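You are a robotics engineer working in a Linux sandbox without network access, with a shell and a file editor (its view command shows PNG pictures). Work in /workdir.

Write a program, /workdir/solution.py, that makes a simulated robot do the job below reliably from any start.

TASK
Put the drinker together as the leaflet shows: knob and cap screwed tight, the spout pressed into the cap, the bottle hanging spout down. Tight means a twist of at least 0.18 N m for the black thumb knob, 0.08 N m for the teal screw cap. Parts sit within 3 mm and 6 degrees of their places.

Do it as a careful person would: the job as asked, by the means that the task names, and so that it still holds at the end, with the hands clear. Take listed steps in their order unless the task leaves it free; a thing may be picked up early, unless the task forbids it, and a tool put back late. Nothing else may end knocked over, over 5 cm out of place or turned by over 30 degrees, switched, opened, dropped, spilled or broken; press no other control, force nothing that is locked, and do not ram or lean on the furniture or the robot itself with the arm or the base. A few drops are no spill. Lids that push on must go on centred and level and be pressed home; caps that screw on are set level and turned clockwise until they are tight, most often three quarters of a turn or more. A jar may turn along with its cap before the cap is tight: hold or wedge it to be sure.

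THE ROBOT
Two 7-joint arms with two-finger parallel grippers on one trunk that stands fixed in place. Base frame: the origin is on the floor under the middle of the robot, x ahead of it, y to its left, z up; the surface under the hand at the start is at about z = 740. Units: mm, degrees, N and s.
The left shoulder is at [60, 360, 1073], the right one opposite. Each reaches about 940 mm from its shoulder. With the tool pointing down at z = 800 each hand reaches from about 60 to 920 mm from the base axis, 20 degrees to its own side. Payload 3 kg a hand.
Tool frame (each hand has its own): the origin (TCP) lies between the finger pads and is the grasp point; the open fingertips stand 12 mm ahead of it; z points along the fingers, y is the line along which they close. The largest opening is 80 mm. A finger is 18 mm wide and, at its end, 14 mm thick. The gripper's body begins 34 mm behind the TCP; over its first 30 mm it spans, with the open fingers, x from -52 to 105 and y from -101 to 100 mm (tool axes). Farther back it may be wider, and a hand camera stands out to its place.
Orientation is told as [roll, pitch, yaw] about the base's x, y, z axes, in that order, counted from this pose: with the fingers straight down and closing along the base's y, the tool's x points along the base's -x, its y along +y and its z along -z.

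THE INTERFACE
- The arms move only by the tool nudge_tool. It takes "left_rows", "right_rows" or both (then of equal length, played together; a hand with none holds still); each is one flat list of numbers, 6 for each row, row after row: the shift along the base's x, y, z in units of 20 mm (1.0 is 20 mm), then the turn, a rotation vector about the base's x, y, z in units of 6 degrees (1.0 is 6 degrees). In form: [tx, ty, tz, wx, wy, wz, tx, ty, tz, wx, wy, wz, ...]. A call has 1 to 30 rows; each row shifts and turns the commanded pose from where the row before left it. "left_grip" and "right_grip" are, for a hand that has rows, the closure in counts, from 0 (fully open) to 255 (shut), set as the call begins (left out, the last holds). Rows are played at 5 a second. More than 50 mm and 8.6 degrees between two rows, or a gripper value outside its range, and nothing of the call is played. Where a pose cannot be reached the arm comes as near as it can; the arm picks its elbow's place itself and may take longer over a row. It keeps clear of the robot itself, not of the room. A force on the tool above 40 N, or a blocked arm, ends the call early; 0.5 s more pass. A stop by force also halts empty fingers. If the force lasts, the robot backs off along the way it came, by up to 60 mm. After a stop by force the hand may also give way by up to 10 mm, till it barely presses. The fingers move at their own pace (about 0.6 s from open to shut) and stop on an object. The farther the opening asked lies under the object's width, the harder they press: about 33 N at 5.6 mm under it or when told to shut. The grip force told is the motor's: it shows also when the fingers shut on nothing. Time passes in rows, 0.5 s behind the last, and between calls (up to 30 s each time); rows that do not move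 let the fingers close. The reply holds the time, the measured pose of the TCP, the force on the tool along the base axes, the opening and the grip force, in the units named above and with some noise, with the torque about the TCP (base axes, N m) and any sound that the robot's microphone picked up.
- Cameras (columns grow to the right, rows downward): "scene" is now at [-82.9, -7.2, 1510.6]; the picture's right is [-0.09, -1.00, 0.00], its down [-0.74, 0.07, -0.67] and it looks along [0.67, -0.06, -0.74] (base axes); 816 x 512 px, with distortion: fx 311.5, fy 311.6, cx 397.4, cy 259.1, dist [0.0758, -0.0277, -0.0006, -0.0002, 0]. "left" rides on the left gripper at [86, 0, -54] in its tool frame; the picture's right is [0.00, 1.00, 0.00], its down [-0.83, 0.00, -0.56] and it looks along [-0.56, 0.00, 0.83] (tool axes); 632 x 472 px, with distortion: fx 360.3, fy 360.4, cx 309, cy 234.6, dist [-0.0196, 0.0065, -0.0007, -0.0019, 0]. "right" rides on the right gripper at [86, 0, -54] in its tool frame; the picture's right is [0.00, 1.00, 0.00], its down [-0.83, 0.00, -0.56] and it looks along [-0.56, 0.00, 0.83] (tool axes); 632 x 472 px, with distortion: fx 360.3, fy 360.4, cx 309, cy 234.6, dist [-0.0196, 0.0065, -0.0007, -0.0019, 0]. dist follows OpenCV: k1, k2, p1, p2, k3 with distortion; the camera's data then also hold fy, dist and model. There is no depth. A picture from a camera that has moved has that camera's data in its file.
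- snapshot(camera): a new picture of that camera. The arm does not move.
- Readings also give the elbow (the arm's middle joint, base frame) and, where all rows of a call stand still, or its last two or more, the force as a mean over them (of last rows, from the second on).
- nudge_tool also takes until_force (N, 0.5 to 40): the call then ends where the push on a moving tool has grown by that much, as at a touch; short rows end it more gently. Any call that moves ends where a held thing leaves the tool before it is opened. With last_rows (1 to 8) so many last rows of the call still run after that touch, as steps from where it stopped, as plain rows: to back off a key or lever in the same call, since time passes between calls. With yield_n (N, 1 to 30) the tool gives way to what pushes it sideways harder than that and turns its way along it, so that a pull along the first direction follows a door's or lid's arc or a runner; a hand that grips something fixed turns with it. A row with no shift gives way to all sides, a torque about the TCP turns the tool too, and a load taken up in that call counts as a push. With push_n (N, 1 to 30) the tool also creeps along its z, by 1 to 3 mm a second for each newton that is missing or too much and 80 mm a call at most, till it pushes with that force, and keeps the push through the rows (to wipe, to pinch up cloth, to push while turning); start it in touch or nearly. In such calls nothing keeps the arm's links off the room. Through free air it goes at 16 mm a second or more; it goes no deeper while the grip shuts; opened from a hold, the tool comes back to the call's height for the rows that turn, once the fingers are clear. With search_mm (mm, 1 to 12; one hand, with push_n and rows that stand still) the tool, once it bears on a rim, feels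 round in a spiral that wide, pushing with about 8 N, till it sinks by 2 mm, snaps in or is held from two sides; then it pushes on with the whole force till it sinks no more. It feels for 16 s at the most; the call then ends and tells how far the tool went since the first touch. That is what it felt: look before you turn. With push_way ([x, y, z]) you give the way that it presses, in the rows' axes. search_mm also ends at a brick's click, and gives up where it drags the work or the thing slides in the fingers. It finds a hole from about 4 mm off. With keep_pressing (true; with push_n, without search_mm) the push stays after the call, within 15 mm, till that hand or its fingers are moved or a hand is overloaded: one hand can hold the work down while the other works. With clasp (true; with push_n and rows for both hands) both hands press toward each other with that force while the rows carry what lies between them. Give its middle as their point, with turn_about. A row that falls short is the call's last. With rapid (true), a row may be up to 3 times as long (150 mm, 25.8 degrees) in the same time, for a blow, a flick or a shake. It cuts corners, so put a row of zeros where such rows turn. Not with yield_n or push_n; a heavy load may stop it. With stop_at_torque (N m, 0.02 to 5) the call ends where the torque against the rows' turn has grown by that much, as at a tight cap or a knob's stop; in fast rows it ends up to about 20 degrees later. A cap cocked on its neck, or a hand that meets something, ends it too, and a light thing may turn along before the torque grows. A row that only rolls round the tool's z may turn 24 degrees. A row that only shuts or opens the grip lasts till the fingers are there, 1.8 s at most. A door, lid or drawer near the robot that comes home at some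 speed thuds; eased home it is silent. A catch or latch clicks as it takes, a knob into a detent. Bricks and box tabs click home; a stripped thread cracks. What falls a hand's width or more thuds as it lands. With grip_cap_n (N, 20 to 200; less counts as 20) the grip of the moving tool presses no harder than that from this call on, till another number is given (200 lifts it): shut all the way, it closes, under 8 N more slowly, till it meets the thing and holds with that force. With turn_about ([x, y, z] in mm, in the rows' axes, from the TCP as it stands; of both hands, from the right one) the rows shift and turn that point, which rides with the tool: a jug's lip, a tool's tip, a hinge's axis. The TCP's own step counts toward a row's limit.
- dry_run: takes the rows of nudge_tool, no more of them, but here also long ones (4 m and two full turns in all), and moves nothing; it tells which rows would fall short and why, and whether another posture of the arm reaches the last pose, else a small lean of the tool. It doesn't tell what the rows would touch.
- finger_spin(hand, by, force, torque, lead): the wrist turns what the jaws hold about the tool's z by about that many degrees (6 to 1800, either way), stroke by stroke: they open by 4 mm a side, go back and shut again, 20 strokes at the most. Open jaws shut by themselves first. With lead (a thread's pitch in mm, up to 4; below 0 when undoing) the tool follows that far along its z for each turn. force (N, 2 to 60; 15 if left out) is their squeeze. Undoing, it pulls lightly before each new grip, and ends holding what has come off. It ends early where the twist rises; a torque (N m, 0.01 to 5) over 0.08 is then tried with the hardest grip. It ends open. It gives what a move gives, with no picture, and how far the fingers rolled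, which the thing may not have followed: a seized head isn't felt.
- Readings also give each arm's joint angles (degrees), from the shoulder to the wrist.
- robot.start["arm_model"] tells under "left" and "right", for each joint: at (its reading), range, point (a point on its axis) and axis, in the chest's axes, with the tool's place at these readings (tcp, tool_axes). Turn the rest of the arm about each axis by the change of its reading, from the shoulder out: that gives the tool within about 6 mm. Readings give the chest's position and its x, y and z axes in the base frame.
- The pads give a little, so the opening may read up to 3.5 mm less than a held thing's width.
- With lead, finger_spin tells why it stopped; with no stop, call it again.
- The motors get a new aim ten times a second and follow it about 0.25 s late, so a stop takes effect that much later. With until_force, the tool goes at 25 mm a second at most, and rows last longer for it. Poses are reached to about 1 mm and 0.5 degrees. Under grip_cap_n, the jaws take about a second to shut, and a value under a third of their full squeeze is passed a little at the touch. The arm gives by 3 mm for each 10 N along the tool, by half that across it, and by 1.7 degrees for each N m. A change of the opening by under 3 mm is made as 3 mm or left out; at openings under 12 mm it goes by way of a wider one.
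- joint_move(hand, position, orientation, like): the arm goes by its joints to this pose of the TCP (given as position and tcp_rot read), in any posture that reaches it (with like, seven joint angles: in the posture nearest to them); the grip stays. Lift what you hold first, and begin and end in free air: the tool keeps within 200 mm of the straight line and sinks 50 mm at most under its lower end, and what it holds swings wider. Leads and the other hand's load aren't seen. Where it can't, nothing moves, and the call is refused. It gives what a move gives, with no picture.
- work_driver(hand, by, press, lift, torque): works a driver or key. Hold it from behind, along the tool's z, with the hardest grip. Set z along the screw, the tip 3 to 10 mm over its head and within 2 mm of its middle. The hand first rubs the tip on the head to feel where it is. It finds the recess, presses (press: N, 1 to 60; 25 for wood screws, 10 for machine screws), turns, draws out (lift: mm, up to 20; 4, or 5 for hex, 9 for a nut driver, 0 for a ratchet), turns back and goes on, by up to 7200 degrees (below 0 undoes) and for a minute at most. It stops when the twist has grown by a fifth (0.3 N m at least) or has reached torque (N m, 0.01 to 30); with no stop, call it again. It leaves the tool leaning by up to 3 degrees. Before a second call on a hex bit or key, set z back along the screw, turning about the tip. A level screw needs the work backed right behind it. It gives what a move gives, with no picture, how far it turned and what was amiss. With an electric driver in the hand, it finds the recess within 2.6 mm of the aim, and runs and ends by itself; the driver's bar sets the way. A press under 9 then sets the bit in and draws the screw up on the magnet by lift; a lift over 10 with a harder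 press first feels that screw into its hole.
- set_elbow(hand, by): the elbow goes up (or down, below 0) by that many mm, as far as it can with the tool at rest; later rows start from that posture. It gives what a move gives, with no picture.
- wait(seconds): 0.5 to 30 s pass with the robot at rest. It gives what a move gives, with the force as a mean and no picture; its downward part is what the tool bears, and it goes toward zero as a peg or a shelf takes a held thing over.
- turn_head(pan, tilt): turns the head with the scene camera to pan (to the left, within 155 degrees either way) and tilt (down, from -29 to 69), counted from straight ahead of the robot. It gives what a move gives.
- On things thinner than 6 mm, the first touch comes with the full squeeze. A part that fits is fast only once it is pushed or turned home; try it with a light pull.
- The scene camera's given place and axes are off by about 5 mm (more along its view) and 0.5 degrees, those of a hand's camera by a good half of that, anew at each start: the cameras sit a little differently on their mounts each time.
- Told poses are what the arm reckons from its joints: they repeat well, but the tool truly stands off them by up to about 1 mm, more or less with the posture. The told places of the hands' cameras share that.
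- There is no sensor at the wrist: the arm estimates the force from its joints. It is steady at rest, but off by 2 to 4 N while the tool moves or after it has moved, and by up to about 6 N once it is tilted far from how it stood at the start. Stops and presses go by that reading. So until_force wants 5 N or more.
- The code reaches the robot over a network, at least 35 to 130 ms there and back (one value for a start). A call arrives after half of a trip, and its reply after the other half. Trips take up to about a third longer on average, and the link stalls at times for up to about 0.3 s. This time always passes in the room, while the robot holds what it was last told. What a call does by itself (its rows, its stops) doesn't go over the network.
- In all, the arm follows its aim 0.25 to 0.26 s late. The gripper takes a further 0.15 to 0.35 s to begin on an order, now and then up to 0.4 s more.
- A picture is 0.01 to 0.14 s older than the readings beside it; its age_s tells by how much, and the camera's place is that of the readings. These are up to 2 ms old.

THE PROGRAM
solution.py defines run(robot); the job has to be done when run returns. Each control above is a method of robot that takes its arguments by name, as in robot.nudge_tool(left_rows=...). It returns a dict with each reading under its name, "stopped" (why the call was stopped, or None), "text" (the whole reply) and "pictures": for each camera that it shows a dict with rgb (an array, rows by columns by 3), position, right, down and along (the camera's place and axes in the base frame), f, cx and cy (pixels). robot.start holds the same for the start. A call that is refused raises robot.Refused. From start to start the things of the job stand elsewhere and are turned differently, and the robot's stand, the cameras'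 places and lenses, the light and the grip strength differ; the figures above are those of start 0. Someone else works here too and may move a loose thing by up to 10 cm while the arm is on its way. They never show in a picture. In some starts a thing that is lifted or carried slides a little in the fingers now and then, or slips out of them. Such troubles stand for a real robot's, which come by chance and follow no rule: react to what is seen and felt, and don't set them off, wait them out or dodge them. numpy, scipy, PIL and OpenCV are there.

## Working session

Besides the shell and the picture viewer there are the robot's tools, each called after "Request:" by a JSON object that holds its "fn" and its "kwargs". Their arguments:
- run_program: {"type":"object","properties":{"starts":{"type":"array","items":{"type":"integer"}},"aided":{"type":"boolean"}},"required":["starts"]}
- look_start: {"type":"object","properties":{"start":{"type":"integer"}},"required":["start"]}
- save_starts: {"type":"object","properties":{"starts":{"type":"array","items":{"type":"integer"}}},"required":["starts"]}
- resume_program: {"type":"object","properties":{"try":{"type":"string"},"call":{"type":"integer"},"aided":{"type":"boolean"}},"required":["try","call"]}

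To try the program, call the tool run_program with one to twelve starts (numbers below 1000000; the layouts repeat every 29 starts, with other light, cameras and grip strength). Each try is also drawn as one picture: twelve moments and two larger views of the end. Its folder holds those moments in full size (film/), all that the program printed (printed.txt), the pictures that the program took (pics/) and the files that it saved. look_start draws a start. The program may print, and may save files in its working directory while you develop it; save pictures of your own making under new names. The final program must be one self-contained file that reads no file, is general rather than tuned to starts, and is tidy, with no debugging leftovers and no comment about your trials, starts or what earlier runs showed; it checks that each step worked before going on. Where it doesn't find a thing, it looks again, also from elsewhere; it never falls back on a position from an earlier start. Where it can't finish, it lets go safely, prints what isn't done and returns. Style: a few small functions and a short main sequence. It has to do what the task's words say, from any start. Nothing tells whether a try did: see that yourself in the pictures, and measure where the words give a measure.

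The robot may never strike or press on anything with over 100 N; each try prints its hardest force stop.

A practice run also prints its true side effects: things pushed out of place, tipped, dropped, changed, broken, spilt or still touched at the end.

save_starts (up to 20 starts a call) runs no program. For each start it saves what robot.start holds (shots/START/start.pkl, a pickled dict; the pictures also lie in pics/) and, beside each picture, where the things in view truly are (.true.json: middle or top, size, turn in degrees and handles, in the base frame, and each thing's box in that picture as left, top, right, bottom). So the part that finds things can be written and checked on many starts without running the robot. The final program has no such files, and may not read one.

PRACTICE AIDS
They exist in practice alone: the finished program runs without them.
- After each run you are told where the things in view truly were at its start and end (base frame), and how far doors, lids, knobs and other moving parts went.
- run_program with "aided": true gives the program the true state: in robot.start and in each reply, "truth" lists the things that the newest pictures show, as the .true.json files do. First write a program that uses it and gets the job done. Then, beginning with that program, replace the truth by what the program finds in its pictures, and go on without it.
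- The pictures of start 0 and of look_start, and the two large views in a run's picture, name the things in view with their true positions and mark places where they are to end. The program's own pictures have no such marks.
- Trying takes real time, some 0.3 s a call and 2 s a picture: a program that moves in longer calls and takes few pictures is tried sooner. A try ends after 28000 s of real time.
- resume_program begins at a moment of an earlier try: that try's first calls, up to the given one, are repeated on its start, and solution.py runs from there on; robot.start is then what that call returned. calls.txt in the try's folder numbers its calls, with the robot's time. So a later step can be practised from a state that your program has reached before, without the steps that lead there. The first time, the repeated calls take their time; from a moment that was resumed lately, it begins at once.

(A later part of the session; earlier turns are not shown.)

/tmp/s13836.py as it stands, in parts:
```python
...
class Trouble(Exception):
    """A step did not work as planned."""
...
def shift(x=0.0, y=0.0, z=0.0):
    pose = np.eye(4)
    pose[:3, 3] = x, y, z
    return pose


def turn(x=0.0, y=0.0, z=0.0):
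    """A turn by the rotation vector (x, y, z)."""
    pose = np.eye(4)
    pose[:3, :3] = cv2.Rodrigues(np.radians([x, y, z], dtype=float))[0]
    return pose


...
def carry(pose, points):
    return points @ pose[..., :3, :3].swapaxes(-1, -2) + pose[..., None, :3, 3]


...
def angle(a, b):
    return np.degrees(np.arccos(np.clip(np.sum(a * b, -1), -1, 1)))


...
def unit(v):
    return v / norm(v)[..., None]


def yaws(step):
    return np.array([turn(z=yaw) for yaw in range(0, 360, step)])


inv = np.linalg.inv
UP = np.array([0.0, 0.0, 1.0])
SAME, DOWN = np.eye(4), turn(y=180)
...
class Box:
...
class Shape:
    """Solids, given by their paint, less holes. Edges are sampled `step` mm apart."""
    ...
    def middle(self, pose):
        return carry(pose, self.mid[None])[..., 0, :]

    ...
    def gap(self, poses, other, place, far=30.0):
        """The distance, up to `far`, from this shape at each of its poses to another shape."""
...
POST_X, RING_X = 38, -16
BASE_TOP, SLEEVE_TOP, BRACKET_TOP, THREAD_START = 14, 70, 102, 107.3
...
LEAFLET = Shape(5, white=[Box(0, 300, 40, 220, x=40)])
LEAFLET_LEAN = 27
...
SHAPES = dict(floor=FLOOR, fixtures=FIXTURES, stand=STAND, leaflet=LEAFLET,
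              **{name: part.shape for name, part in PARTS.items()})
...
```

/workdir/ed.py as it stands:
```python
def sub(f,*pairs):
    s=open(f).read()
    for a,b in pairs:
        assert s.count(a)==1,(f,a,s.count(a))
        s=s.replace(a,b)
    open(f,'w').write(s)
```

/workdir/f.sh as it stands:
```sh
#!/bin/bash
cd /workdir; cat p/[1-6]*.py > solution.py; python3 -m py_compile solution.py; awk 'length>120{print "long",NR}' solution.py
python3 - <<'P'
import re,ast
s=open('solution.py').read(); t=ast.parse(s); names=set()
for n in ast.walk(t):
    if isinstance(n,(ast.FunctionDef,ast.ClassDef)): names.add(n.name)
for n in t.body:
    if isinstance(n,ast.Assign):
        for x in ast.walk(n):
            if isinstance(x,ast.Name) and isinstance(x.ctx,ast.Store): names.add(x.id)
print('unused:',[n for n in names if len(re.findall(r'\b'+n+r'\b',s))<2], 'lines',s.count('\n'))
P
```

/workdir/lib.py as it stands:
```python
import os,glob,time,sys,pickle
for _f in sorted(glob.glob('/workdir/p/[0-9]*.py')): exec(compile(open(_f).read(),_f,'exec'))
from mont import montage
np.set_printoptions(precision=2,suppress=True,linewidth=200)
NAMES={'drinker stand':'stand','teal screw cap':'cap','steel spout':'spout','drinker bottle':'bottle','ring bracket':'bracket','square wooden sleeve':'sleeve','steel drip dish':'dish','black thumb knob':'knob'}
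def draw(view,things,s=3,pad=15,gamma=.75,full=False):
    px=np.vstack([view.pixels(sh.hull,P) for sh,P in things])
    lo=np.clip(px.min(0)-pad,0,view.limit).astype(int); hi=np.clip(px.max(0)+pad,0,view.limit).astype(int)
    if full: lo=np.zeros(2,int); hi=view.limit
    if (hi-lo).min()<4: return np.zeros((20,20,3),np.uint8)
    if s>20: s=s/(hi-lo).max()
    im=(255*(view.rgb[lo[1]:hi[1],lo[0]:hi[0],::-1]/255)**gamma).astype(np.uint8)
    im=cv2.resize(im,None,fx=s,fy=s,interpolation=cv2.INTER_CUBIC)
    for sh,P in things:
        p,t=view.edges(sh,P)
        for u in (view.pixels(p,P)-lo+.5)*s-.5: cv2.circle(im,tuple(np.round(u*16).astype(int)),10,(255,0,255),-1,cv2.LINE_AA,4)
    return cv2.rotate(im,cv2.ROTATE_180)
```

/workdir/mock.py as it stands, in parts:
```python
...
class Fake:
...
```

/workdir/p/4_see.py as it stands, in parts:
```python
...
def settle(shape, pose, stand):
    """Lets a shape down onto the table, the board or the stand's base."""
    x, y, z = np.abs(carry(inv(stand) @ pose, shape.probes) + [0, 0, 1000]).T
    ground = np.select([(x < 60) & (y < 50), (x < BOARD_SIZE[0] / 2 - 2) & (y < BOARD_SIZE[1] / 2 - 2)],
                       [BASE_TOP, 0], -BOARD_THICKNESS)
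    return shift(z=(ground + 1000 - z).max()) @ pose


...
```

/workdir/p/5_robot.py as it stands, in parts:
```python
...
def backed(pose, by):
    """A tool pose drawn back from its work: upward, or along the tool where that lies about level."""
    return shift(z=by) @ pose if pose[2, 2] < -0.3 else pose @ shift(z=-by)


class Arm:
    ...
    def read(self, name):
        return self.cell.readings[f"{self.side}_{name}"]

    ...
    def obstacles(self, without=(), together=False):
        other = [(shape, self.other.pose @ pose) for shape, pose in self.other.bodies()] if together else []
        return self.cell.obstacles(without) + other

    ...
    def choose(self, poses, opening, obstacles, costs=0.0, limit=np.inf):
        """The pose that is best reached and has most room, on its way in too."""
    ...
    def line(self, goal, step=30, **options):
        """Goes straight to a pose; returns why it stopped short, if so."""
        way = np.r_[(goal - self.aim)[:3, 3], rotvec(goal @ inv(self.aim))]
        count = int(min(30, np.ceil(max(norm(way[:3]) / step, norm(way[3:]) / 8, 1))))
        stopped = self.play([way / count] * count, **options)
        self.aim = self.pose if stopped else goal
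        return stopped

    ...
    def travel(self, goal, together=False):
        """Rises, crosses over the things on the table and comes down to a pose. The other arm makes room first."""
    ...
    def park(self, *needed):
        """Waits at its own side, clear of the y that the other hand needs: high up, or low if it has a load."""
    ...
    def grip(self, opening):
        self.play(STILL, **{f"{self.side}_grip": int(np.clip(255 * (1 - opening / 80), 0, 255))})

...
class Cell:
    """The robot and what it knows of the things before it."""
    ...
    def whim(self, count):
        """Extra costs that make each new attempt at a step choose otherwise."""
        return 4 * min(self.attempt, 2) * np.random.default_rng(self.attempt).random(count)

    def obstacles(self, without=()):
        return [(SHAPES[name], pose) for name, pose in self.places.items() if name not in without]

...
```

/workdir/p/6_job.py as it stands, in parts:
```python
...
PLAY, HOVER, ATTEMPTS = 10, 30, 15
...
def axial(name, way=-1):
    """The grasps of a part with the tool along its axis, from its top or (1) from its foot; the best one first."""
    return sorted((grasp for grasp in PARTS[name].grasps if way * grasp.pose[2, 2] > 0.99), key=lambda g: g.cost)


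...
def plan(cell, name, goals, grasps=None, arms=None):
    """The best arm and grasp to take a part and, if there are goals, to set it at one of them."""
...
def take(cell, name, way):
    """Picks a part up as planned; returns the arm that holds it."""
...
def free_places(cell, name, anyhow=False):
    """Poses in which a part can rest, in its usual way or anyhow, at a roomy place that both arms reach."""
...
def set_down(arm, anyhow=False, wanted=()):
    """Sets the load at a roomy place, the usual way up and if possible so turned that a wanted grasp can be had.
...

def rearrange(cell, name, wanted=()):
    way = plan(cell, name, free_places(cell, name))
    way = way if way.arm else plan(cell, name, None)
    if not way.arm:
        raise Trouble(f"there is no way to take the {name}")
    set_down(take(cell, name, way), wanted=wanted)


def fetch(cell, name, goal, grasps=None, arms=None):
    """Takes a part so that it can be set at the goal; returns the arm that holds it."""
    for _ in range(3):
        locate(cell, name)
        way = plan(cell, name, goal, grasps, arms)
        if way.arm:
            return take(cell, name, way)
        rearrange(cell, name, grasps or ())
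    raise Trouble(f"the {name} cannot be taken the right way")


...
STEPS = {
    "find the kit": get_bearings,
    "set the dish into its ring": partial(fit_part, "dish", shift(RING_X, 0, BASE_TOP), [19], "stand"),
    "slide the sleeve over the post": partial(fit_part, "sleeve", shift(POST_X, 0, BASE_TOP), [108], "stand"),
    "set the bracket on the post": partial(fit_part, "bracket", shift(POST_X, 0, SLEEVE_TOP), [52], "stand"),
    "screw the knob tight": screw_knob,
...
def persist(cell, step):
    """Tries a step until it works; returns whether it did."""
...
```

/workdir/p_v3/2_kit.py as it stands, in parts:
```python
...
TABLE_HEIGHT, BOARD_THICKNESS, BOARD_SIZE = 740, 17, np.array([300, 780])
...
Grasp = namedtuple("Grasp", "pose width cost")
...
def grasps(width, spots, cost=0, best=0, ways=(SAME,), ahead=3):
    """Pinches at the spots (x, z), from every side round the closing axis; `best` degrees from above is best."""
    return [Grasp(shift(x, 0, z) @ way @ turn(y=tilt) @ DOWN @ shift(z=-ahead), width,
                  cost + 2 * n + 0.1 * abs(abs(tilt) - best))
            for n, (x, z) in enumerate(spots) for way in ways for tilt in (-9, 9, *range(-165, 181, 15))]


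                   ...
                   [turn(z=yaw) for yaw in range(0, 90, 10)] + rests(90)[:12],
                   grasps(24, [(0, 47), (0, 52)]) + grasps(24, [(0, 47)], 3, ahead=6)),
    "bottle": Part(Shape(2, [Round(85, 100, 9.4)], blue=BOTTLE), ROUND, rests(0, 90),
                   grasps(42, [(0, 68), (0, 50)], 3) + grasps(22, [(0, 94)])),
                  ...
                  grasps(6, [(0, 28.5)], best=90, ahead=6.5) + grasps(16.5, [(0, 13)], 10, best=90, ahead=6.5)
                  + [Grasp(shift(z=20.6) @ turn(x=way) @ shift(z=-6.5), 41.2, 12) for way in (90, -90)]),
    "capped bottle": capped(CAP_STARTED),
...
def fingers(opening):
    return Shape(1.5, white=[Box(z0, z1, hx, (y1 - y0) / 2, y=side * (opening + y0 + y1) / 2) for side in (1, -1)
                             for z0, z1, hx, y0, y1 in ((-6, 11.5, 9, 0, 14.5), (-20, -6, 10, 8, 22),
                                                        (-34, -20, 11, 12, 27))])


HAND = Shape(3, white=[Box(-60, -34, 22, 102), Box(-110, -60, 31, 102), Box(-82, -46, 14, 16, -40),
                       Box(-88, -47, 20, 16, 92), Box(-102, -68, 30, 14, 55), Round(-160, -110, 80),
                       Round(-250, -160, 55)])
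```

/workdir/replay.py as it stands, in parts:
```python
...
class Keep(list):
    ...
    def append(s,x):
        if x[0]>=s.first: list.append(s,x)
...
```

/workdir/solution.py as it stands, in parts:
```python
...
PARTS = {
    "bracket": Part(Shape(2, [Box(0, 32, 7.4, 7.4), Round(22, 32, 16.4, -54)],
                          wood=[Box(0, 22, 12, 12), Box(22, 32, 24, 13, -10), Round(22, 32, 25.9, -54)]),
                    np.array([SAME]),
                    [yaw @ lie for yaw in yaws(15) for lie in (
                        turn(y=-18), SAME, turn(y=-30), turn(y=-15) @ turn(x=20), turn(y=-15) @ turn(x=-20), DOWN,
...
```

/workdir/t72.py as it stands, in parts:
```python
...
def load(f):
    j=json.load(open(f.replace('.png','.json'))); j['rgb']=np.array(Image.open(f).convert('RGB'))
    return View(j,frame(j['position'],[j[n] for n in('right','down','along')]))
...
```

View /workdir/v/a.png

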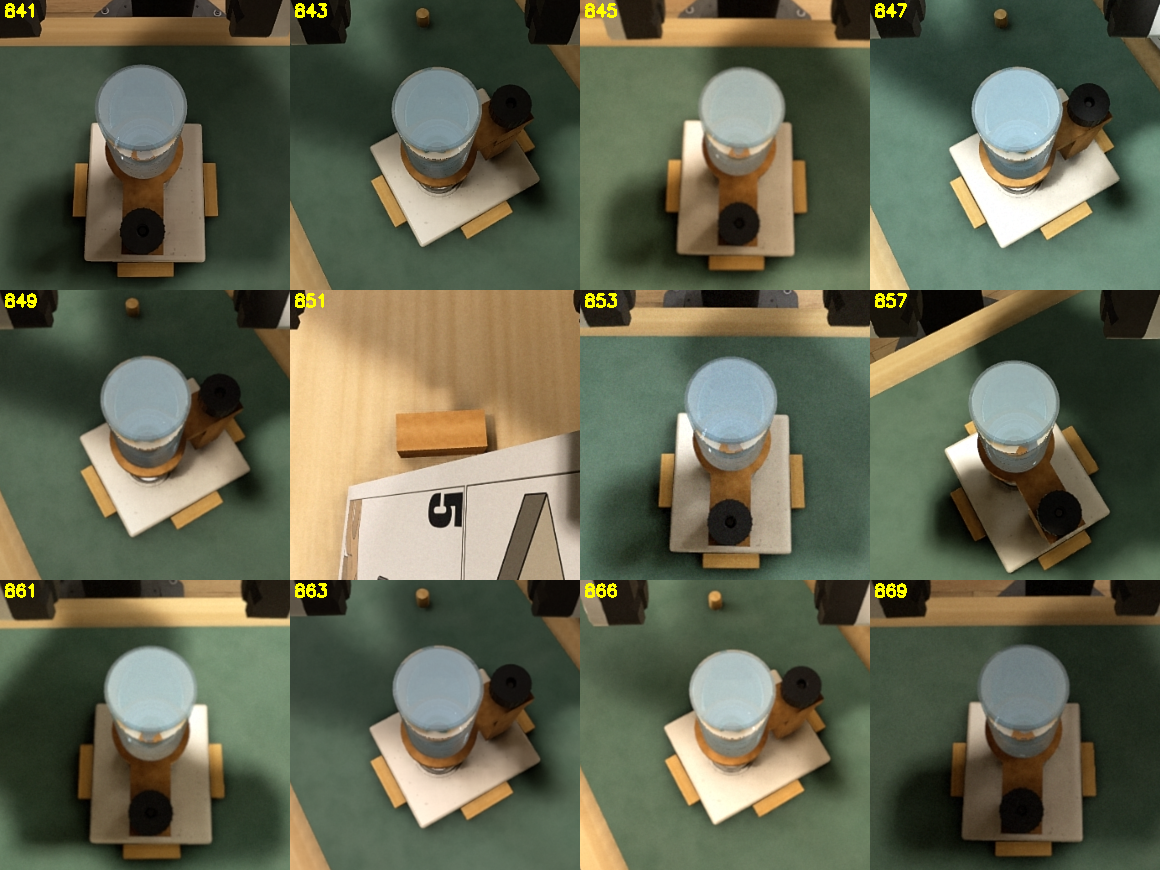

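```bash
cd /workdir && ls shots | tr '\n' ' '; d=shots/$(ls shots | sed -n 12p); ls $d $d/pics; cat $d/pics/000_scene.true.json | python3 -c "
import json,sys
j=json.load(sys.stdin)
for t in (j if isinstance(j,list) else j.get('things',j)): print(t)"
```

```text
0 1 10 11 12 13 14 15 16 17 18 19 2 20 21 22 23 24 25 26 27 28 3 4 5 511 6 600 601 602 603 604 605 606 607 608 609 610 611 612 613 614 615 616 617 618 620 621 622 623 624 625 626 627 628 629 630 631 632 633 634 635 636 637 638 639 640 641 642 643 644 645 646 647 648 649 650 651 652 653 654 655 656 657 658 659 660 661 662 663 664 665 666 667 668 669 670 671 672 673 674 675 676 677 678 679 7 8 9 shots/19:
pics
start.pkl

shots/19/pics:
000_left.json
000_left.png
000_left.true.json
000_right.json
000_right.png
000_right.true.json
000_scene.json
000_scene.png
000_scene.true.json
{'name': 'steel drip dish', 'centre': [440.0, 107.0, 764.0], 'size': [39.0, 39.0, 14.0], 'yaw': -64.0, 'tilt': 0, 'foot_top_z': [757.0, 771.0], 'box': [330, 269, 345, 284]}
{'name': 'square wooden sleeve', 'centre': [510.0, 223.0, 785.0], 'size': [24.0, 24.0, 56.0], 'yaw': 91.0, 'tilt': 0, 'foot_top_z': [757.0, 813.0], 'box': [286, 242, 301, 261]}
{'name': 'ring bracket', 'centre': [394.0, -77.0, 754.0], 'size': [52.0, 94.0, 32.0], 'yaw': 90.0, 'tilt': 4, 'foot_top_z': [735.0, 774.0], 'box': [398, 271, 418, 307]}
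{'name': 'drinker bottle', 'centre': [499.0, -334.0, 807.0], 'size': [42.0, 42.0, 100.0], 'yaw': -14.0, 'tilt': 0, 'foot_top_z': [757.0, 857.0], 'box': [490, 224, 512, 257]}
{'name': 'black thumb knob', 'centre': [557.0, 296.0, 765.0], 'size': [26.0, 26.0, 17.0], 'yaw': -145.0, 'tilt': 0, 'foot_top_z': [757.0, 774.0], 'box': [265, 240, 276, 250]}
{'name': 'teal screw cap', 'centre': [646.0, 57.0, 769.0], 'size': [30.0, 30.0, 24.0], 'yaw': -127.0, 'tilt': 0, 'foot_top_z': [757.0, 781.0], 'box': [351, 213, 362, 224]}
{'name': 'steel spout', 'centre': [583.0, -197.0, 765.0], 'size': [17.0, 17.0, 42.0], 'yaw': 32.0, 'tilt': 90, 'foot_top_z': [757.0, 774.0], 'box': [439, 225, 449, 236]}
{'name': 'drinker stand', 'centre': [523.0, -40.0, 814.0], 'size': [104.0, 124.0, 114.0], 'yaw': -90.0, 'tilt': 0, 'foot_top_z': [757.0, 871.0], 'box': [372, 212, 412, 269]}
{'name': 'drinker kit board', 'centre': [523.0, -40.0, 759.0], 'size': [780.0, 300.0, 39.0], 'yaw': -90.0, 'tilt': 0, 'foot_top_z': [740.0, 779.0], 'box': [238, 206, 546, 310]}
{'name': 'drinker leaflet', 'centre': [818.0, -67.0, 873.0], 'size': [420.0, 193.0, 265.0], 'yaw': -95.0, 'tilt': 0, 'foot_top_z': [740.0, 1005.0], 'box': [319, 99, 462, 206]}
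```

```bash
cd /workdir && cat > moved.py <<'EOF'
"""moved.py a b n: parts of the real layouts shifted by up to 100 mm; is there a way to take them?"""
src=open('/workdir/mock.py').read().split("if __name__")[0]
exec(src)
import json
def real(k):
    T={}
    for d in [k]+[s for s in range(600,680) if s%29==k]:
        for f in glob.glob(f'shots/{d}/pics/*.true.json'):
            j=json.load(open(f))
            for t in (j if isinstance(j,list) else j['things']): T.setdefault(t['name'],t)
    S=shift(*T['drinker stand']['centre'][:2],757)
    P=dict(floor=S,fixtures=S,stand=S)
    L=T.get('drinker leaflet') or dict(centre=[S[0,3]+300,S[1,3],0],yaw=-90)
    P['leaflet']=shift(*L['centre'][:2],740)@turn(z=L['yaw']+90)@shift(x=-96.5)@turn(y=LEAFLET_LEAN)
    for full,n in NAMES.items():
        if n=='stand': continue
        t=T[full]
        if n=='bracket': lie=turn(z=t['yaw']+90)@turn(y=-t['tilt'] if t['tilt']<40 else 0)
        elif t['tilt']>45: lie=turn(z=t['yaw']+90)@turn(y=90)
        else: lie=turn(z=t['yaw'])
        P[n]=settle(SHAPES[n],shift(*t['centre'])@shift(*-SHAPES[n].middle(lie))@lie,S)
    return P
TENT=Shape(5,white=[Box(0,297,2,210,x=2)])
ORDER=['dish','sleeve','bracket','knob','bottle','cap','spout']
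SEATS=dict(dish=shift(RING_X,0,BASE_TOP),sleeve=shift(POST_X,0,BASE_TOP),bracket=shift(POST_X,0,SLEEVE_TOP),knob=shift(POST_X,0,BRACKET_TOP))
def cases(k,count,clear=10):
    P0=real(k); rng=np.random.default_rng(k); S=P0['stand']
    for i,n in enumerate(ORDER):
        P=dict(P0)
        for m in ORDER[:i]:
            if m in SEATS: P[m]=S@SEATS[m]
            elif n=='spout': del P[m]
        got=0
        for _ in range(200):
            a=rng.uniform(0,2*np.pi); r=rng.uniform(30,100); mid=SHAPES[n].middle(P0[n])
            p=shift(*mid+[r*np.cos(a),r*np.sin(a),0])@turn(z=rng.uniform(-30,30))@shift(*-mid)@P0[n]
            p=settle(SHAPES[n],p,S)
            q=carry(inv(S),SHAPES[n].middle(p)[None])[0]
            if q[0]<-165: continue
            if abs(p[2,3]-P0[n][2,3])>1 and abs(abs(p[2,3]-P0[n][2,3])-17)>1: continue
            if p[2,3]>P0[n][2,3]-1 and P0[n][2,3]>752 and (abs(q[0])>150 or abs(q[1])>390): continue
            if all(SHAPES[n].gap(p[None],TENT if m=='leaflet' else SHAPES[m],w)[0]>clear for m,w in P.items() if m not in('floor',n)):
                yield n,dict(P,**{n:p}); got+=1
                if got==count: break
if __name__=='__main__':
    bad=[];tot=0
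    for k in range(int(sys.argv[1]),int(sys.argv[2])):
        for n,P in cases(k,int(sys.argv[3])):
            ROB=Fake(); cell=ROB.cell=Cell(ROB); cell.places=dict(P); tot+=1
            if not plan(cell,n,None).arm:
                q=carry(inv(P['stand']),SHAPES[n].middle(P[n])[None])[0]
                near={m:round(float(SHAPES[n].gap(P[n][None],SHAPES[m],w,120)[0])) for m,w in P.items() if m not in('floor',n)}
                print(k,n,P['stand'][:2,3],q.round(),'tilt',round(angle(P[n][:3,2],UP)),{m:v for m,v in near.items() if v<90},flush=True)
                bad.append((k,n,P))
    print('total',tot,'bad',len(bad)); pickle.dump(bad,open(f'bench/moved{sys.argv[1]}.pk','wb'))
EOF
export OMP_NUM_THREADS=1 OPENBLAS_NUM_THREADS=1; time (timeout 560 python3 moved.py 0 15 8 > /tmp/m1.txt 2>&1 & timeout 560 python3 moved.py 15 29 8 > /tmp/m2.txt 2>&1; wait); cat /tmp/m1.txt /tmp/m2.txt
```

```text
1 spout [523. -40.] [ 173. -127.   -9.] tilt 90 {'leaflet': 12}
4 knob [573. -40.] [162. 103.  -9.] tilt 0 {'leaflet': 28}
18 spout [573.  60.] [161.  62.  -9.] tilt 90 {'fixtures': 86, 'leaflet': 28}
18 spout [573.  60.] [161.  97.  -9.] tilt 90 {'leaflet': 31}
real	9m20.014s
user	18m15.140s
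sys	0m0.207s
```

```bash
cd /workdir && python3 - <<'EOF'
from ed import sub
sub('moved.py',("""    print('total',tot,'bad',len(bad)); pickle.dump(bad,open(f'bench/moved{sys.argv[1]}.pk','wb'))""",
"""        print('layout',k,'total',tot,'bad',len(bad),flush=True); pickle.dump(bad,open(f'bench/moved{sys.argv[1]}.pk','wb'))"""),
("""            ROB=Fake(); cell=ROB.cell=Cell(ROB); cell.places=dict(P); tot+=1
            if not plan(cell,n,None).arm:""","""            ROB=Fake(); cell=ROB.cell=Cell(ROB); cell.places=dict(P); tot+=1
            if min(SHAPES[n].gap(P[n][None],SHAPES[m],w,120)[0]-(45 if m=='leaflet' else 0) for m,w in P.items() if m not in('floor',n))>30: continue
            if not plan(cell,n,None).arm:"""))
EOF
export OMP_NUM_THREADS=1 OPENBLAS_NUM_THREADS=1; (python3 moved.py 0 15 12 > /tmp/m1.txt 2>&1 & python3 moved.py 15 29 12 > /tmp/m2.txt 2>&1; wait); cat /tmp/m1.txt /tmp/m2.txt
```

```text
Still running in the background as job /tmp/bash_jobs.1000/e0d8859c1a1e (pid 15671).
```

```bash
cat /tmp/m1.txt /tmp/m2.txt
```

```text
layout 0 total 84 bad 0
1 spout [523. -40.] [ 164. -112.   -9.] tilt 90 {'leaflet': 22}
1 spout [523. -40.] [ 171. -256.   -9.] tilt 90 {'leaflet': 56}
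1 spout [523. -40.] [ 167. -117.   -9.] tilt 90 {'leaflet': 17}
layout 1 total 168 bad 3
layout 2 total 252 bad 3
layout 3 total 336 bad 3
layout 4 total 420 bad 3
5 knob [673.  10.] [-54. -80.   8.] tilt 0 {'fixtures': 20, 'stand': 15, 'spout': 44, 'bottle': 26, 'bracket': 89, 'dish': 55}
layout 5 total 504 bad 4
6 spout [473. -90.] [125.  29.   8.] tilt 90 {'fixtures': 30, 'stand': 43, 'leaflet': 43, 'bracket': 81, 'sleeve': 56}
6 spout [473. -90.] [94. 34.  8.] tilt 90 {'fixtures': 16, 'stand': 14, 'leaflet': 75, 'bracket': 71, 'sleeve': 41, 'dish': 82}
layout 6 total 588 bad 6
layout 7 total 672 bad 6
8 spout [623. -90.] [ 162. -136.   -9.] tilt 90 {'leaflet': 18}
8 spout [623. -90.] [129.   1.   8.] tilt 90 {'fixtures': 45, 'stand': 58, 'leaflet': 65, 'sleeve': 69}
layout 8 total 756 bad 8
9 spout [623.  60.] [ 175. -101.   -9.] tilt 90 {'leaflet': 13}
layout 9 total 840 bad 9
10 knob [523.  10.] [161.   2.  -9.] tilt 0 {'fixtures': 73, 'stand': 86, 'leaflet': 41, 'spout': 12}
10 spout [523.  10.] [189.   2.  -9.] tilt 90 {'leaflet': 12}
10 spout [523.  10.] [146. -10.   8.] tilt 90 {'fixtures': 63, 'stand': 76, 'leaflet': 64, 'sleeve': 88}
layout 10 total 924 bad 12
layout 11 total 1008 bad 12
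12 spout [623.  10.] [ 181. -105.   -9.] tilt 90 {'leaflet': 12}
12 spout [623.  10.] [ 235. -131.   -9.] tilt 90 {'leaflet': -9}
layout 12 total 1092 bad 14
layout 13 total 1170 bad 14
layout 14 total 1254 bad 14
15 spout [623.  60.] [163. -11.  -9.] tilt 90 {'fixtures': 81, 'leaflet': 43}
15 spout [623.  60.] [161.  56.  -9.] tilt 90 {'fixtures': 81, 'leaflet': 38}
15 spout [623.  60.] [166.   2.  -9.] tilt 90 {'fixtures': 81, 'leaflet': 42}
15 spout [623.  60.] [164.  39.  -9.] tilt 90 {'fixtures': 82, 'leaflet': 41}
15 spout [623.  60.] [166.   6.  -9.] tilt 90 {'fixtures': 82, 'leaflet': 42}
layout 15 total 84 bad 5
layout 16 total 156 bad 5
17 knob [673.  10.] [181.   4.  -9.] tilt 0 {'leaflet': 11}
layout 17 total 240 bad 6
18 spout [573.  60.] [119. -15.   8.] tilt 90 {'fixtures': 35, 'stand': 48, 'leaflet': 68, 'bracket': 84, 'sleeve': 60}
18 spout [573.  60.] [168.  60.  -9.] tilt 90 {'leaflet': 19}
18 spout [573.  60.] [101.  22.   8.] tilt 90 {'fixtures': 17, 'stand': 30, 'bracket': 70, 'sleeve': 41, 'dish': 88}
layout 18 total 324 bad 9
layout 19 total 408 bad 9
layout 20 total 492 bad 9
layout 21 total 576 bad 9
layout 22 total 660 bad 9
23 sleeve [523.  10.] [234. 202.  11.] tilt 0 {'leaflet': -4}
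layout 23 total 744 bad 10
layout 24 total 828 bad 10
layout 25 total 912 bad 10
layout 26 total 996 bad 10
layout 27 total 1080 bad 10
layout 28 total 1164 bad 10
```

```bash
cd /workdir && cat > moved2.py <<'EOF'
exec(open('/workdir/moved.py').read().split("if __name__")[0])
bad=pickle.load(open('bench/moved0.pk','rb'))+pickle.load(open('bench/moved15.pk','rb'))
P=real(10); P['dish']=P['stand']@SEATS['dish']
lie=turn(z=3)@turn(y=90); P['sleeve']=settle(SHAPES['sleeve'],shift(810,244,752)@shift(*-SHAPES['sleeve'].middle(lie))@lie,P['stand'])
bad=[(851,'sleeve',P)]+[b for b in bad if SHAPES[b[1]].gap(b[2][b[1]][None],LEAFLET,b[2]['leaflet'])[0]>0]
def ok(n,P):
    global ROB
    ROB=Fake(); cell=ROB.cell=Cell(ROB); cell.places=dict(P); return bool(plan(cell,n,None).arm)
if __name__=='__main__':
  for k,n,P in bad[int(sys.argv[1])::2]:
    r={}
    r['noleaf']=ok(n,{m:v for m,v in P.items() if m!='leaflet'})
    r['noloose']=ok(n,{m:v for m,v in P.items() if m not in ORDER[ORDER.index(n)+1:]})
    r['nomount']=ok(n,{m:v for m,v in P.items() if m not in ORDER[:ORDER.index(n)]})
    PLAY=5; r['play5']=ok(n,P); PLAY=10
    q=carry(inv(P['stand']),SHAPES[n].middle(P[n])[None])[0]
    print(k,n,q.round(),'dir',round(np.degrees(np.arctan2(P[n][1,2],P[n][0,2]))),[m for m,v in r.items() if v],flush=True)
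EOF
export OMP_NUM_THREADS=1 OPENBLAS_NUM_THREADS=1; (timeout 570 python3 moved2.py 0 > /tmp/m1.txt 2>&1 & timeout 570 python3 moved2.py 1 > /tmp/m2.txt 2>&1; wait); cat /tmp/m1.txt /tmp/m2.txt | sort -n
```

```text
                                              ^
                                              ^
    exec(open('/workdir/moved.py').read().split("if __name__")[0])
    exec(open('/workdir/moved.py').read().split("if __name__")[0])
    src=open('/workdir/mock.py').read().split("
    src=open('/workdir/mock.py').read().split("
    ~~~~^^^^^^^^^^^^^^^^^^^^^^^^^^^^^^^^^^^^^^^^^^^^^^^^^^^^^^^^^^
    ~~~~^^^^^^^^^^^^^^^^^^^^^^^^^^^^^^^^^^^^^^^^^^^^^^^^^^^^^^^^^^
  File "/workdir/moved2.py", line 1, in <module>
  File "/workdir/moved2.py", line 1, in <module>
  File "<string>", line 2
  File "<string>", line 2
SyntaxError: unterminated string literal (detected at line 2)
SyntaxError: unterminated string literal (detected at line 2)
Traceback (most recent call last):
Traceback (most recent call last):
```

```bash
cd /workdir && sed -i '1s/.*/exec(open("\/workdir\/moved.py").read().rsplit("if __name__",1)[0])/' moved2.py && export OMP_NUM_THREADS=1 OPENBLAS_NUM_THREADS=1; (timeout 570 python3 moved2.py 0 > /tmp/m1.txt 2>&1 & timeout 570 python3 moved2.py 1 > /tmp/m2.txt 2>&1; wait); cat /tmp/m1.txt /tmp/m2.txt | sort -n
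```

```text
1 spout [ 164. -112.   -9.] dir 106 []
1 spout [ 167. -117.   -9.] dir 109 []
1 spout [ 171. -256.   -9.] dir 123 []
5 knob [-54. -80.   8.] dir 0 ['noloose', 'nomount']
6 spout [125.  29.   8.] dir -173 ['noleaf']
6 spout [94. 34.  8.] dir 143 ['nomount']
8 spout [ 162. -136.   -9.] dir -78 []
8 spout [129.   1.   8.] dir -87 ['noleaf']
9 spout [ 175. -101.   -9.] dir -44 []
10 knob [161.   2.  -9.] dir 0 []
10 spout [146. -10.   8.] dir -96 ['noleaf', 'nomount']
10 spout [189.   2.  -9.] dir -124 ['noleaf']
12 spout [ 181. -105.   -9.] dir 51 ['noleaf']
15 spout [161.  56.  -9.] dir -102 []
15 spout [163. -11.  -9.] dir -100 []
15 spout [164.  39.  -9.] dir -82 []
15 spout [166.   2.  -9.] dir -78 []
15 spout [166.   6.  -9.] dir -86 ['noleaf', 'nomount']
17 knob [181.   4.  -9.] dir 0 []
18 spout [101.  22.   8.] dir 84 ['noleaf', 'nomount']
18 spout [119. -15.   8.] dir 85 ['noleaf']
18 spout [168.  60.  -9.] dir 118 []
851 sleeve [287. 234.  -5.] dir 3 ['noleaf']
```

```bash
cd /workdir && python3 - <<'EOF'
from ed import sub
sub('p/2_kit.py',("""                   grasps(24, [(0, 47), (0, 52)]) + grasps(24, [(0, 47)], 3, ahead=6)),""",
"""                   grasps(24, [(0, 47), (0, 52)]) + grasps(24, [(0, 47)], 3, ahead=6)
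                   + grasps(56, [(0, 28)], 25, ways=[turn(x=90)], ahead=7)),"""),
("""                  + [Grasp(shift(z=20.6) @ turn(x=way) @ shift(z=-6.5), 41.2, 12) for way in (90, -90)]),""",
"""                  + [Grasp(shift(z=20.6) @ turn(x=way) @ shift(x=off, z=-6.5), 41.2, 12 + 2 * abs(off))
                     for way in (90, -90) for off in (0, -4, 4)]),"""))
sub('p/6_job.py',("""def rearrange(cell, name, wanted=()):
    way = plan(cell, name, free_places(cell, name))
    way = way if way.arm else plan(cell, name, None)
    if not way.arm:
        raise Trouble(f"there is no way to take the {name}")
    set_down(take(cell, name, way), wanted=wanted)
""","""def stroke(arm, name, steps):
    \"\"\"The tool pose from which shut fingertips slide a part by these steps, if both have a clear way, or None.\"\"\"
    shape, pose, others = SHAPES[name], arm.cell.places[name], arm.cell.obstacles([name])
    way, middle, hull = unit(steps[0, :3, 3]), shape.middle(pose), carry(pose, shape.hull)
    x, y, _ = middle + (np.min((hull - middle) @ way) - 18) * way
    tools = np.vstack([shift(x, y, hull[:, 2].min() + 17) @ yaws(30) @ turn(y=tilt) @ DOWN for tilt in (0, -20, 20)])
    room = np.min([body.gap(step @ tools, *other) for step in steps for body in (HAND, fingers(2)) for other in others], 0)
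    if min(shape.gap(shift(z=3) @ steps @ pose, *other).min() for other in others) < 1:
        return None
    return arm.choose(tools, 2, arm.obstacles(), np.where(room > 1.5, 0, np.inf)).pose


def shove(cell, name):
    \"\"\"Slides a part that cannot be taken toward where it has most room.\"\"\"
    paths = np.array([[shift(*by * way) for by in range(10, 71, 15)] for way in yaws(30)[:, :3, 0]])
    ends = paths[:, -1] @ cell.places[name]
    room = np.min([SHAPES[name].gap(ends, *other, 150) for other in cell.obstacles(["floor", name])], 0)
    for n in np.argsort(cell.whim(len(ends)) - room):
        for arm in cell.arms if (inv(cell.stand) @ ends[n])[0, 3] > 40 - BOARD_SIZE[0] / 2 else ():
            tool = None if arm.load else stroke(arm, name, paths[n])
            if tool is not None:
                arm.grip(2)
                arm.travel(backed(tool, HOVER))
                if not arm.line(tool, step=4, until_force=8):
                    arm.line(paths[n, -1] @ tool, step=4, until_force=8)
                    cell.places[name] = ends[n]
                arm.line(backed(arm.aim, HOVER), step=10)
                return
    raise Trouble(f"there is no way to take the {name}")


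def rearrange(cell, name, wanted=()):
    way = plan(cell, name, free_places(cell, name))
    way = way if way.arm else plan(cell, name, None)
    if way.arm:
        set_down(take(cell, name, way), wanted=wanted)
    else:
        shove(cell, name)
"""))
EOF
cat > moved3.py <<'EOF'
exec(open("/workdir/moved2.py").read().rsplit("if __name__",1)[0])
for k,n,P in bad[int(sys.argv[1])::2]:
    ROB=Fake(); cell=ROB.cell=Cell(ROB); cell.places=dict(P); log=[]; t=time.time()
    for a in cell.arms: a.park()
    q=carry(inv(P['stand']),SHAPES[n].middle(P[n])[None])[0]
    for i in range(4):
        w=plan(cell,n,None)
        if w.arm: log.append(f'grasp {w.grasp.width} {w.grasp.cost:.0f}'); break
        try: shove(cell,n); log.append(str(carry(inv(P['stand']),SHAPES[n].middle(cell.places[n])[None])[0].round()))
        except Trouble as e: log.append(str(e)); break
    print(k,n,q.round(),log,ROB.notes,round(time.time()-t),flush=True)
EOF
export OMP_NUM_THREADS=1 OPENBLAS_NUM_THREADS=1; (timeout 570 python3 moved3.py 0 > /tmp/m1.txt 2>&1 & timeout 570 python3 moved3.py 1 > /tmp/m2.txt 2>&1; wait); cat /tmp/m1.txt /tmp/m2.txt | sort -n
```

```text
1 spout [ 164. -112.   -9.] ['[164. -42.  -9.]', '[164.  28.  -9.]', '[164. -42.  -9.]', '[164.  28.  -9.]'] [] 26
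1 spout [ 167. -117.   -9.] ['[167. -47.  -9.]', '[167.  23.  -9.]', '[167.  93.  -9.]', '[167. 163.  -9.]'] [] 28
1 spout [ 171. -256.   -9.] ['[ 171. -326.   -9.]', '[ 171. -396.   -9.]', 'grasp 16.5 10'] [] 8
5 knob [-54. -80.   8.] ['there is no way to take the knob'] ['T:there is no way to take the knob'] 28
6 spout [125.  29.   8.] ['there is no way to take the spout'] ['T:there is no way to take the spout'] 12
6 spout [94. 34.  8.] ['[129. -27.   8.]', 'grasp 6 0'] [] 11
8 spout [ 162. -136.   -9.] ['[162. -66.  -9.]', '[162.   4.  -9.]', 'there is no way to take the spout'] ['T:there is no way to take the spout'] 24
8 spout [129.   1.   8.] ['there is no way to take the spout'] ['T:there is no way to take the spout'] 13
9 spout [ 175. -101.   -9.] ['[175. -31.  -9.]', '[ 175. -101.   -9.]', '[175. -31.  -9.]', '[ 175. -101.   -9.]'] ["unreach right [798.  -5. 757.] [-0. -0.  0.] in ['<module>', 'shove', 'line', 'play']", "unreach right [798.  -5. 787.] [-0. -0.  0.] in ['<module>', 'shove', 'line', 'play']", "unreach right [798.  -5. 892.] [-0. -0.  0.] in ['park', 'travel', 'line', 'play']", "unreach left [798.  -4. 757.] [-0. -0.  0.] in ['<module>', 'shove', 'line', 'play']", "unreach left [798.  -4. 787.] [-0. -0.  0.] in ['<module>', 'shove', 'line', 'play']", "unreach left [798.  -4. 892.] [-0. -0.  0.] in ['park', 'travel', 'line', 'play']", "unreach right [798.  -5. 757.] [-0. -0.  0.] in ['<module>', 'shove', 'line', 'play']", "unreach right [798.  -5. 787.] [-0. -0.  0.] in ['<module>', 'shove', 'line', 'play']", "unreach right [798.  -5. 892.] [-0. -0.  0.] in ['park', 'travel', 'line', 'play']", "unreach left [798.  -4. 757.] [-0. -0.  0.] in ['<module>', 'shove', 'line', 'play']", "unreach left [798.  -4. 787.] [-0. -0.  0.] in ['<module>', 'shove',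 'line', 'play']"] 28
10 knob [161.   2.  -9.] ['there is no way to take the knob'] ['T:there is no way to take the knob'] 27
10 spout [146. -10.   8.] ['grasp 41.2 20'] [] 7
10 spout [189.   2.  -9.] ['[189.  72.  -9.]', 'grasp 41.2 20'] [] 13
12 spout [ 181. -105.   -9.] ['[ 181. -175.   -9.]', 'grasp 6 0'] [] 7
15 spout [161.  56.  -9.] ['there is no way to take the spout'] ['T:there is no way to take the spout'] 10
15 spout [163. -11.  -9.] ['grasp 41.2 20'] [] 5
15 spout [164.  39.  -9.] ['grasp 41.2 20'] [] 5
15 spout [166.   2.  -9.] ['grasp 41.2 20'] [] 4
15 spout [166.   6.  -9.] ['grasp 41.2 20'] [] 4
17 knob [181.   4.  -9.] ['there is no way to take the knob'] ['T:there is no way to take the knob'] 11
18 spout [101.  22.   8.] ['grasp 41.2 20'] [] 6
18 spout [119. -15.   8.] ['grasp 41.2 20'] [] 5
18 spout [168.  60.  -9.] ['[168. 130.  -9.]', '[168. 200.  -9.]', '[168. 270.  -9.]', '[168. 340.  -9.]'] [] 22
851 sleeve [287. 234.  -5.] ['grasp 56 28'] [] 6
```

```bash
cd /workdir && python3 - <<'EOF'
s=open('p/6_job.py').read()
a=s.index('def stroke('); b=s.index('def fetch(')
s=s[:a]+'''def rearrange(cell, name, wanted=()):
    way = plan(cell, name, free_places(cell, name))
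    way = way if way.arm else plan(cell, name, None)
    if not way.arm:
        raise Trouble(f"there is no way to take the {name}")
    set_down(take(cell, name, way), wanted=wanted)


'''+s[b:]
open('p/6_job.py','w').write(s)
EOF
./f.sh; diff solution.py final_v5.py
cat > moved4.py <<'EOF'
exec(open("/workdir/moved2.py").read().rsplit("if __name__",1)[0])
from collections import Counter
for k,n,P in bad:
    if (k,n) not in [(851,'sleeve'),(18,'spout')]: continue
    ROB=Fake(); cell=ROB.cell=Cell(ROB); cell.places=dict(P); t=time.time()
    if n!='sleeve':
        for a in cell.arms: a.park()
        def step(cell):
            across = [grasp for grasp in PARTS["spout"].grasps if grasp.pose[2, 0] < -0.99]
            arm = fetch(cell, "spout", None, [across[0], axial("spout")[0]])
        if not plan(cell,n,None).arm: continue
    else: step=STEPS["slide the sleeve over the post"]
    for a in cell.arms: a.park()
    print(k,n,persist(cell,step),Counter(ROB.notes),round(time.time()-t),flush=True)
EOF
OMP_NUM_THREADS=1 timeout 500 python3 moved4.py
```

```text
unused: ['run'] lines 1595
274,275c274
<                    grasps(24, [(0, 47), (0, 52)]) + grasps(24, [(0, 47)], 3, ahead=6)
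<                    + grasps(56, [(0, 28)], 25, ways=[turn(x=90)], ahead=7)),
---
>                    grasps(24, [(0, 47), (0, 52)]) + grasps(24, [(0, 47)], 3, ahead=6)),
287,288c286
<                   + [Grasp(shift(z=20.6) @ turn(x=way) @ shift(x=off, z=-6.5), 41.2, 12 + 2 * abs(off))
<                      for way in (90, -90) for off in (0, -4, 4)]),
---
>                   + [Grasp(shift(z=20.6) @ turn(x=way) @ shift(z=-6.5), 41.2, 12) for way in (90, -90)]),
851 sleeve True Counter({'re-sleeve': 1}) 22
18 spout True Counter({'re-spout': 1}) 15
18 spout True Counter({'re-spout': 1}) 15
```

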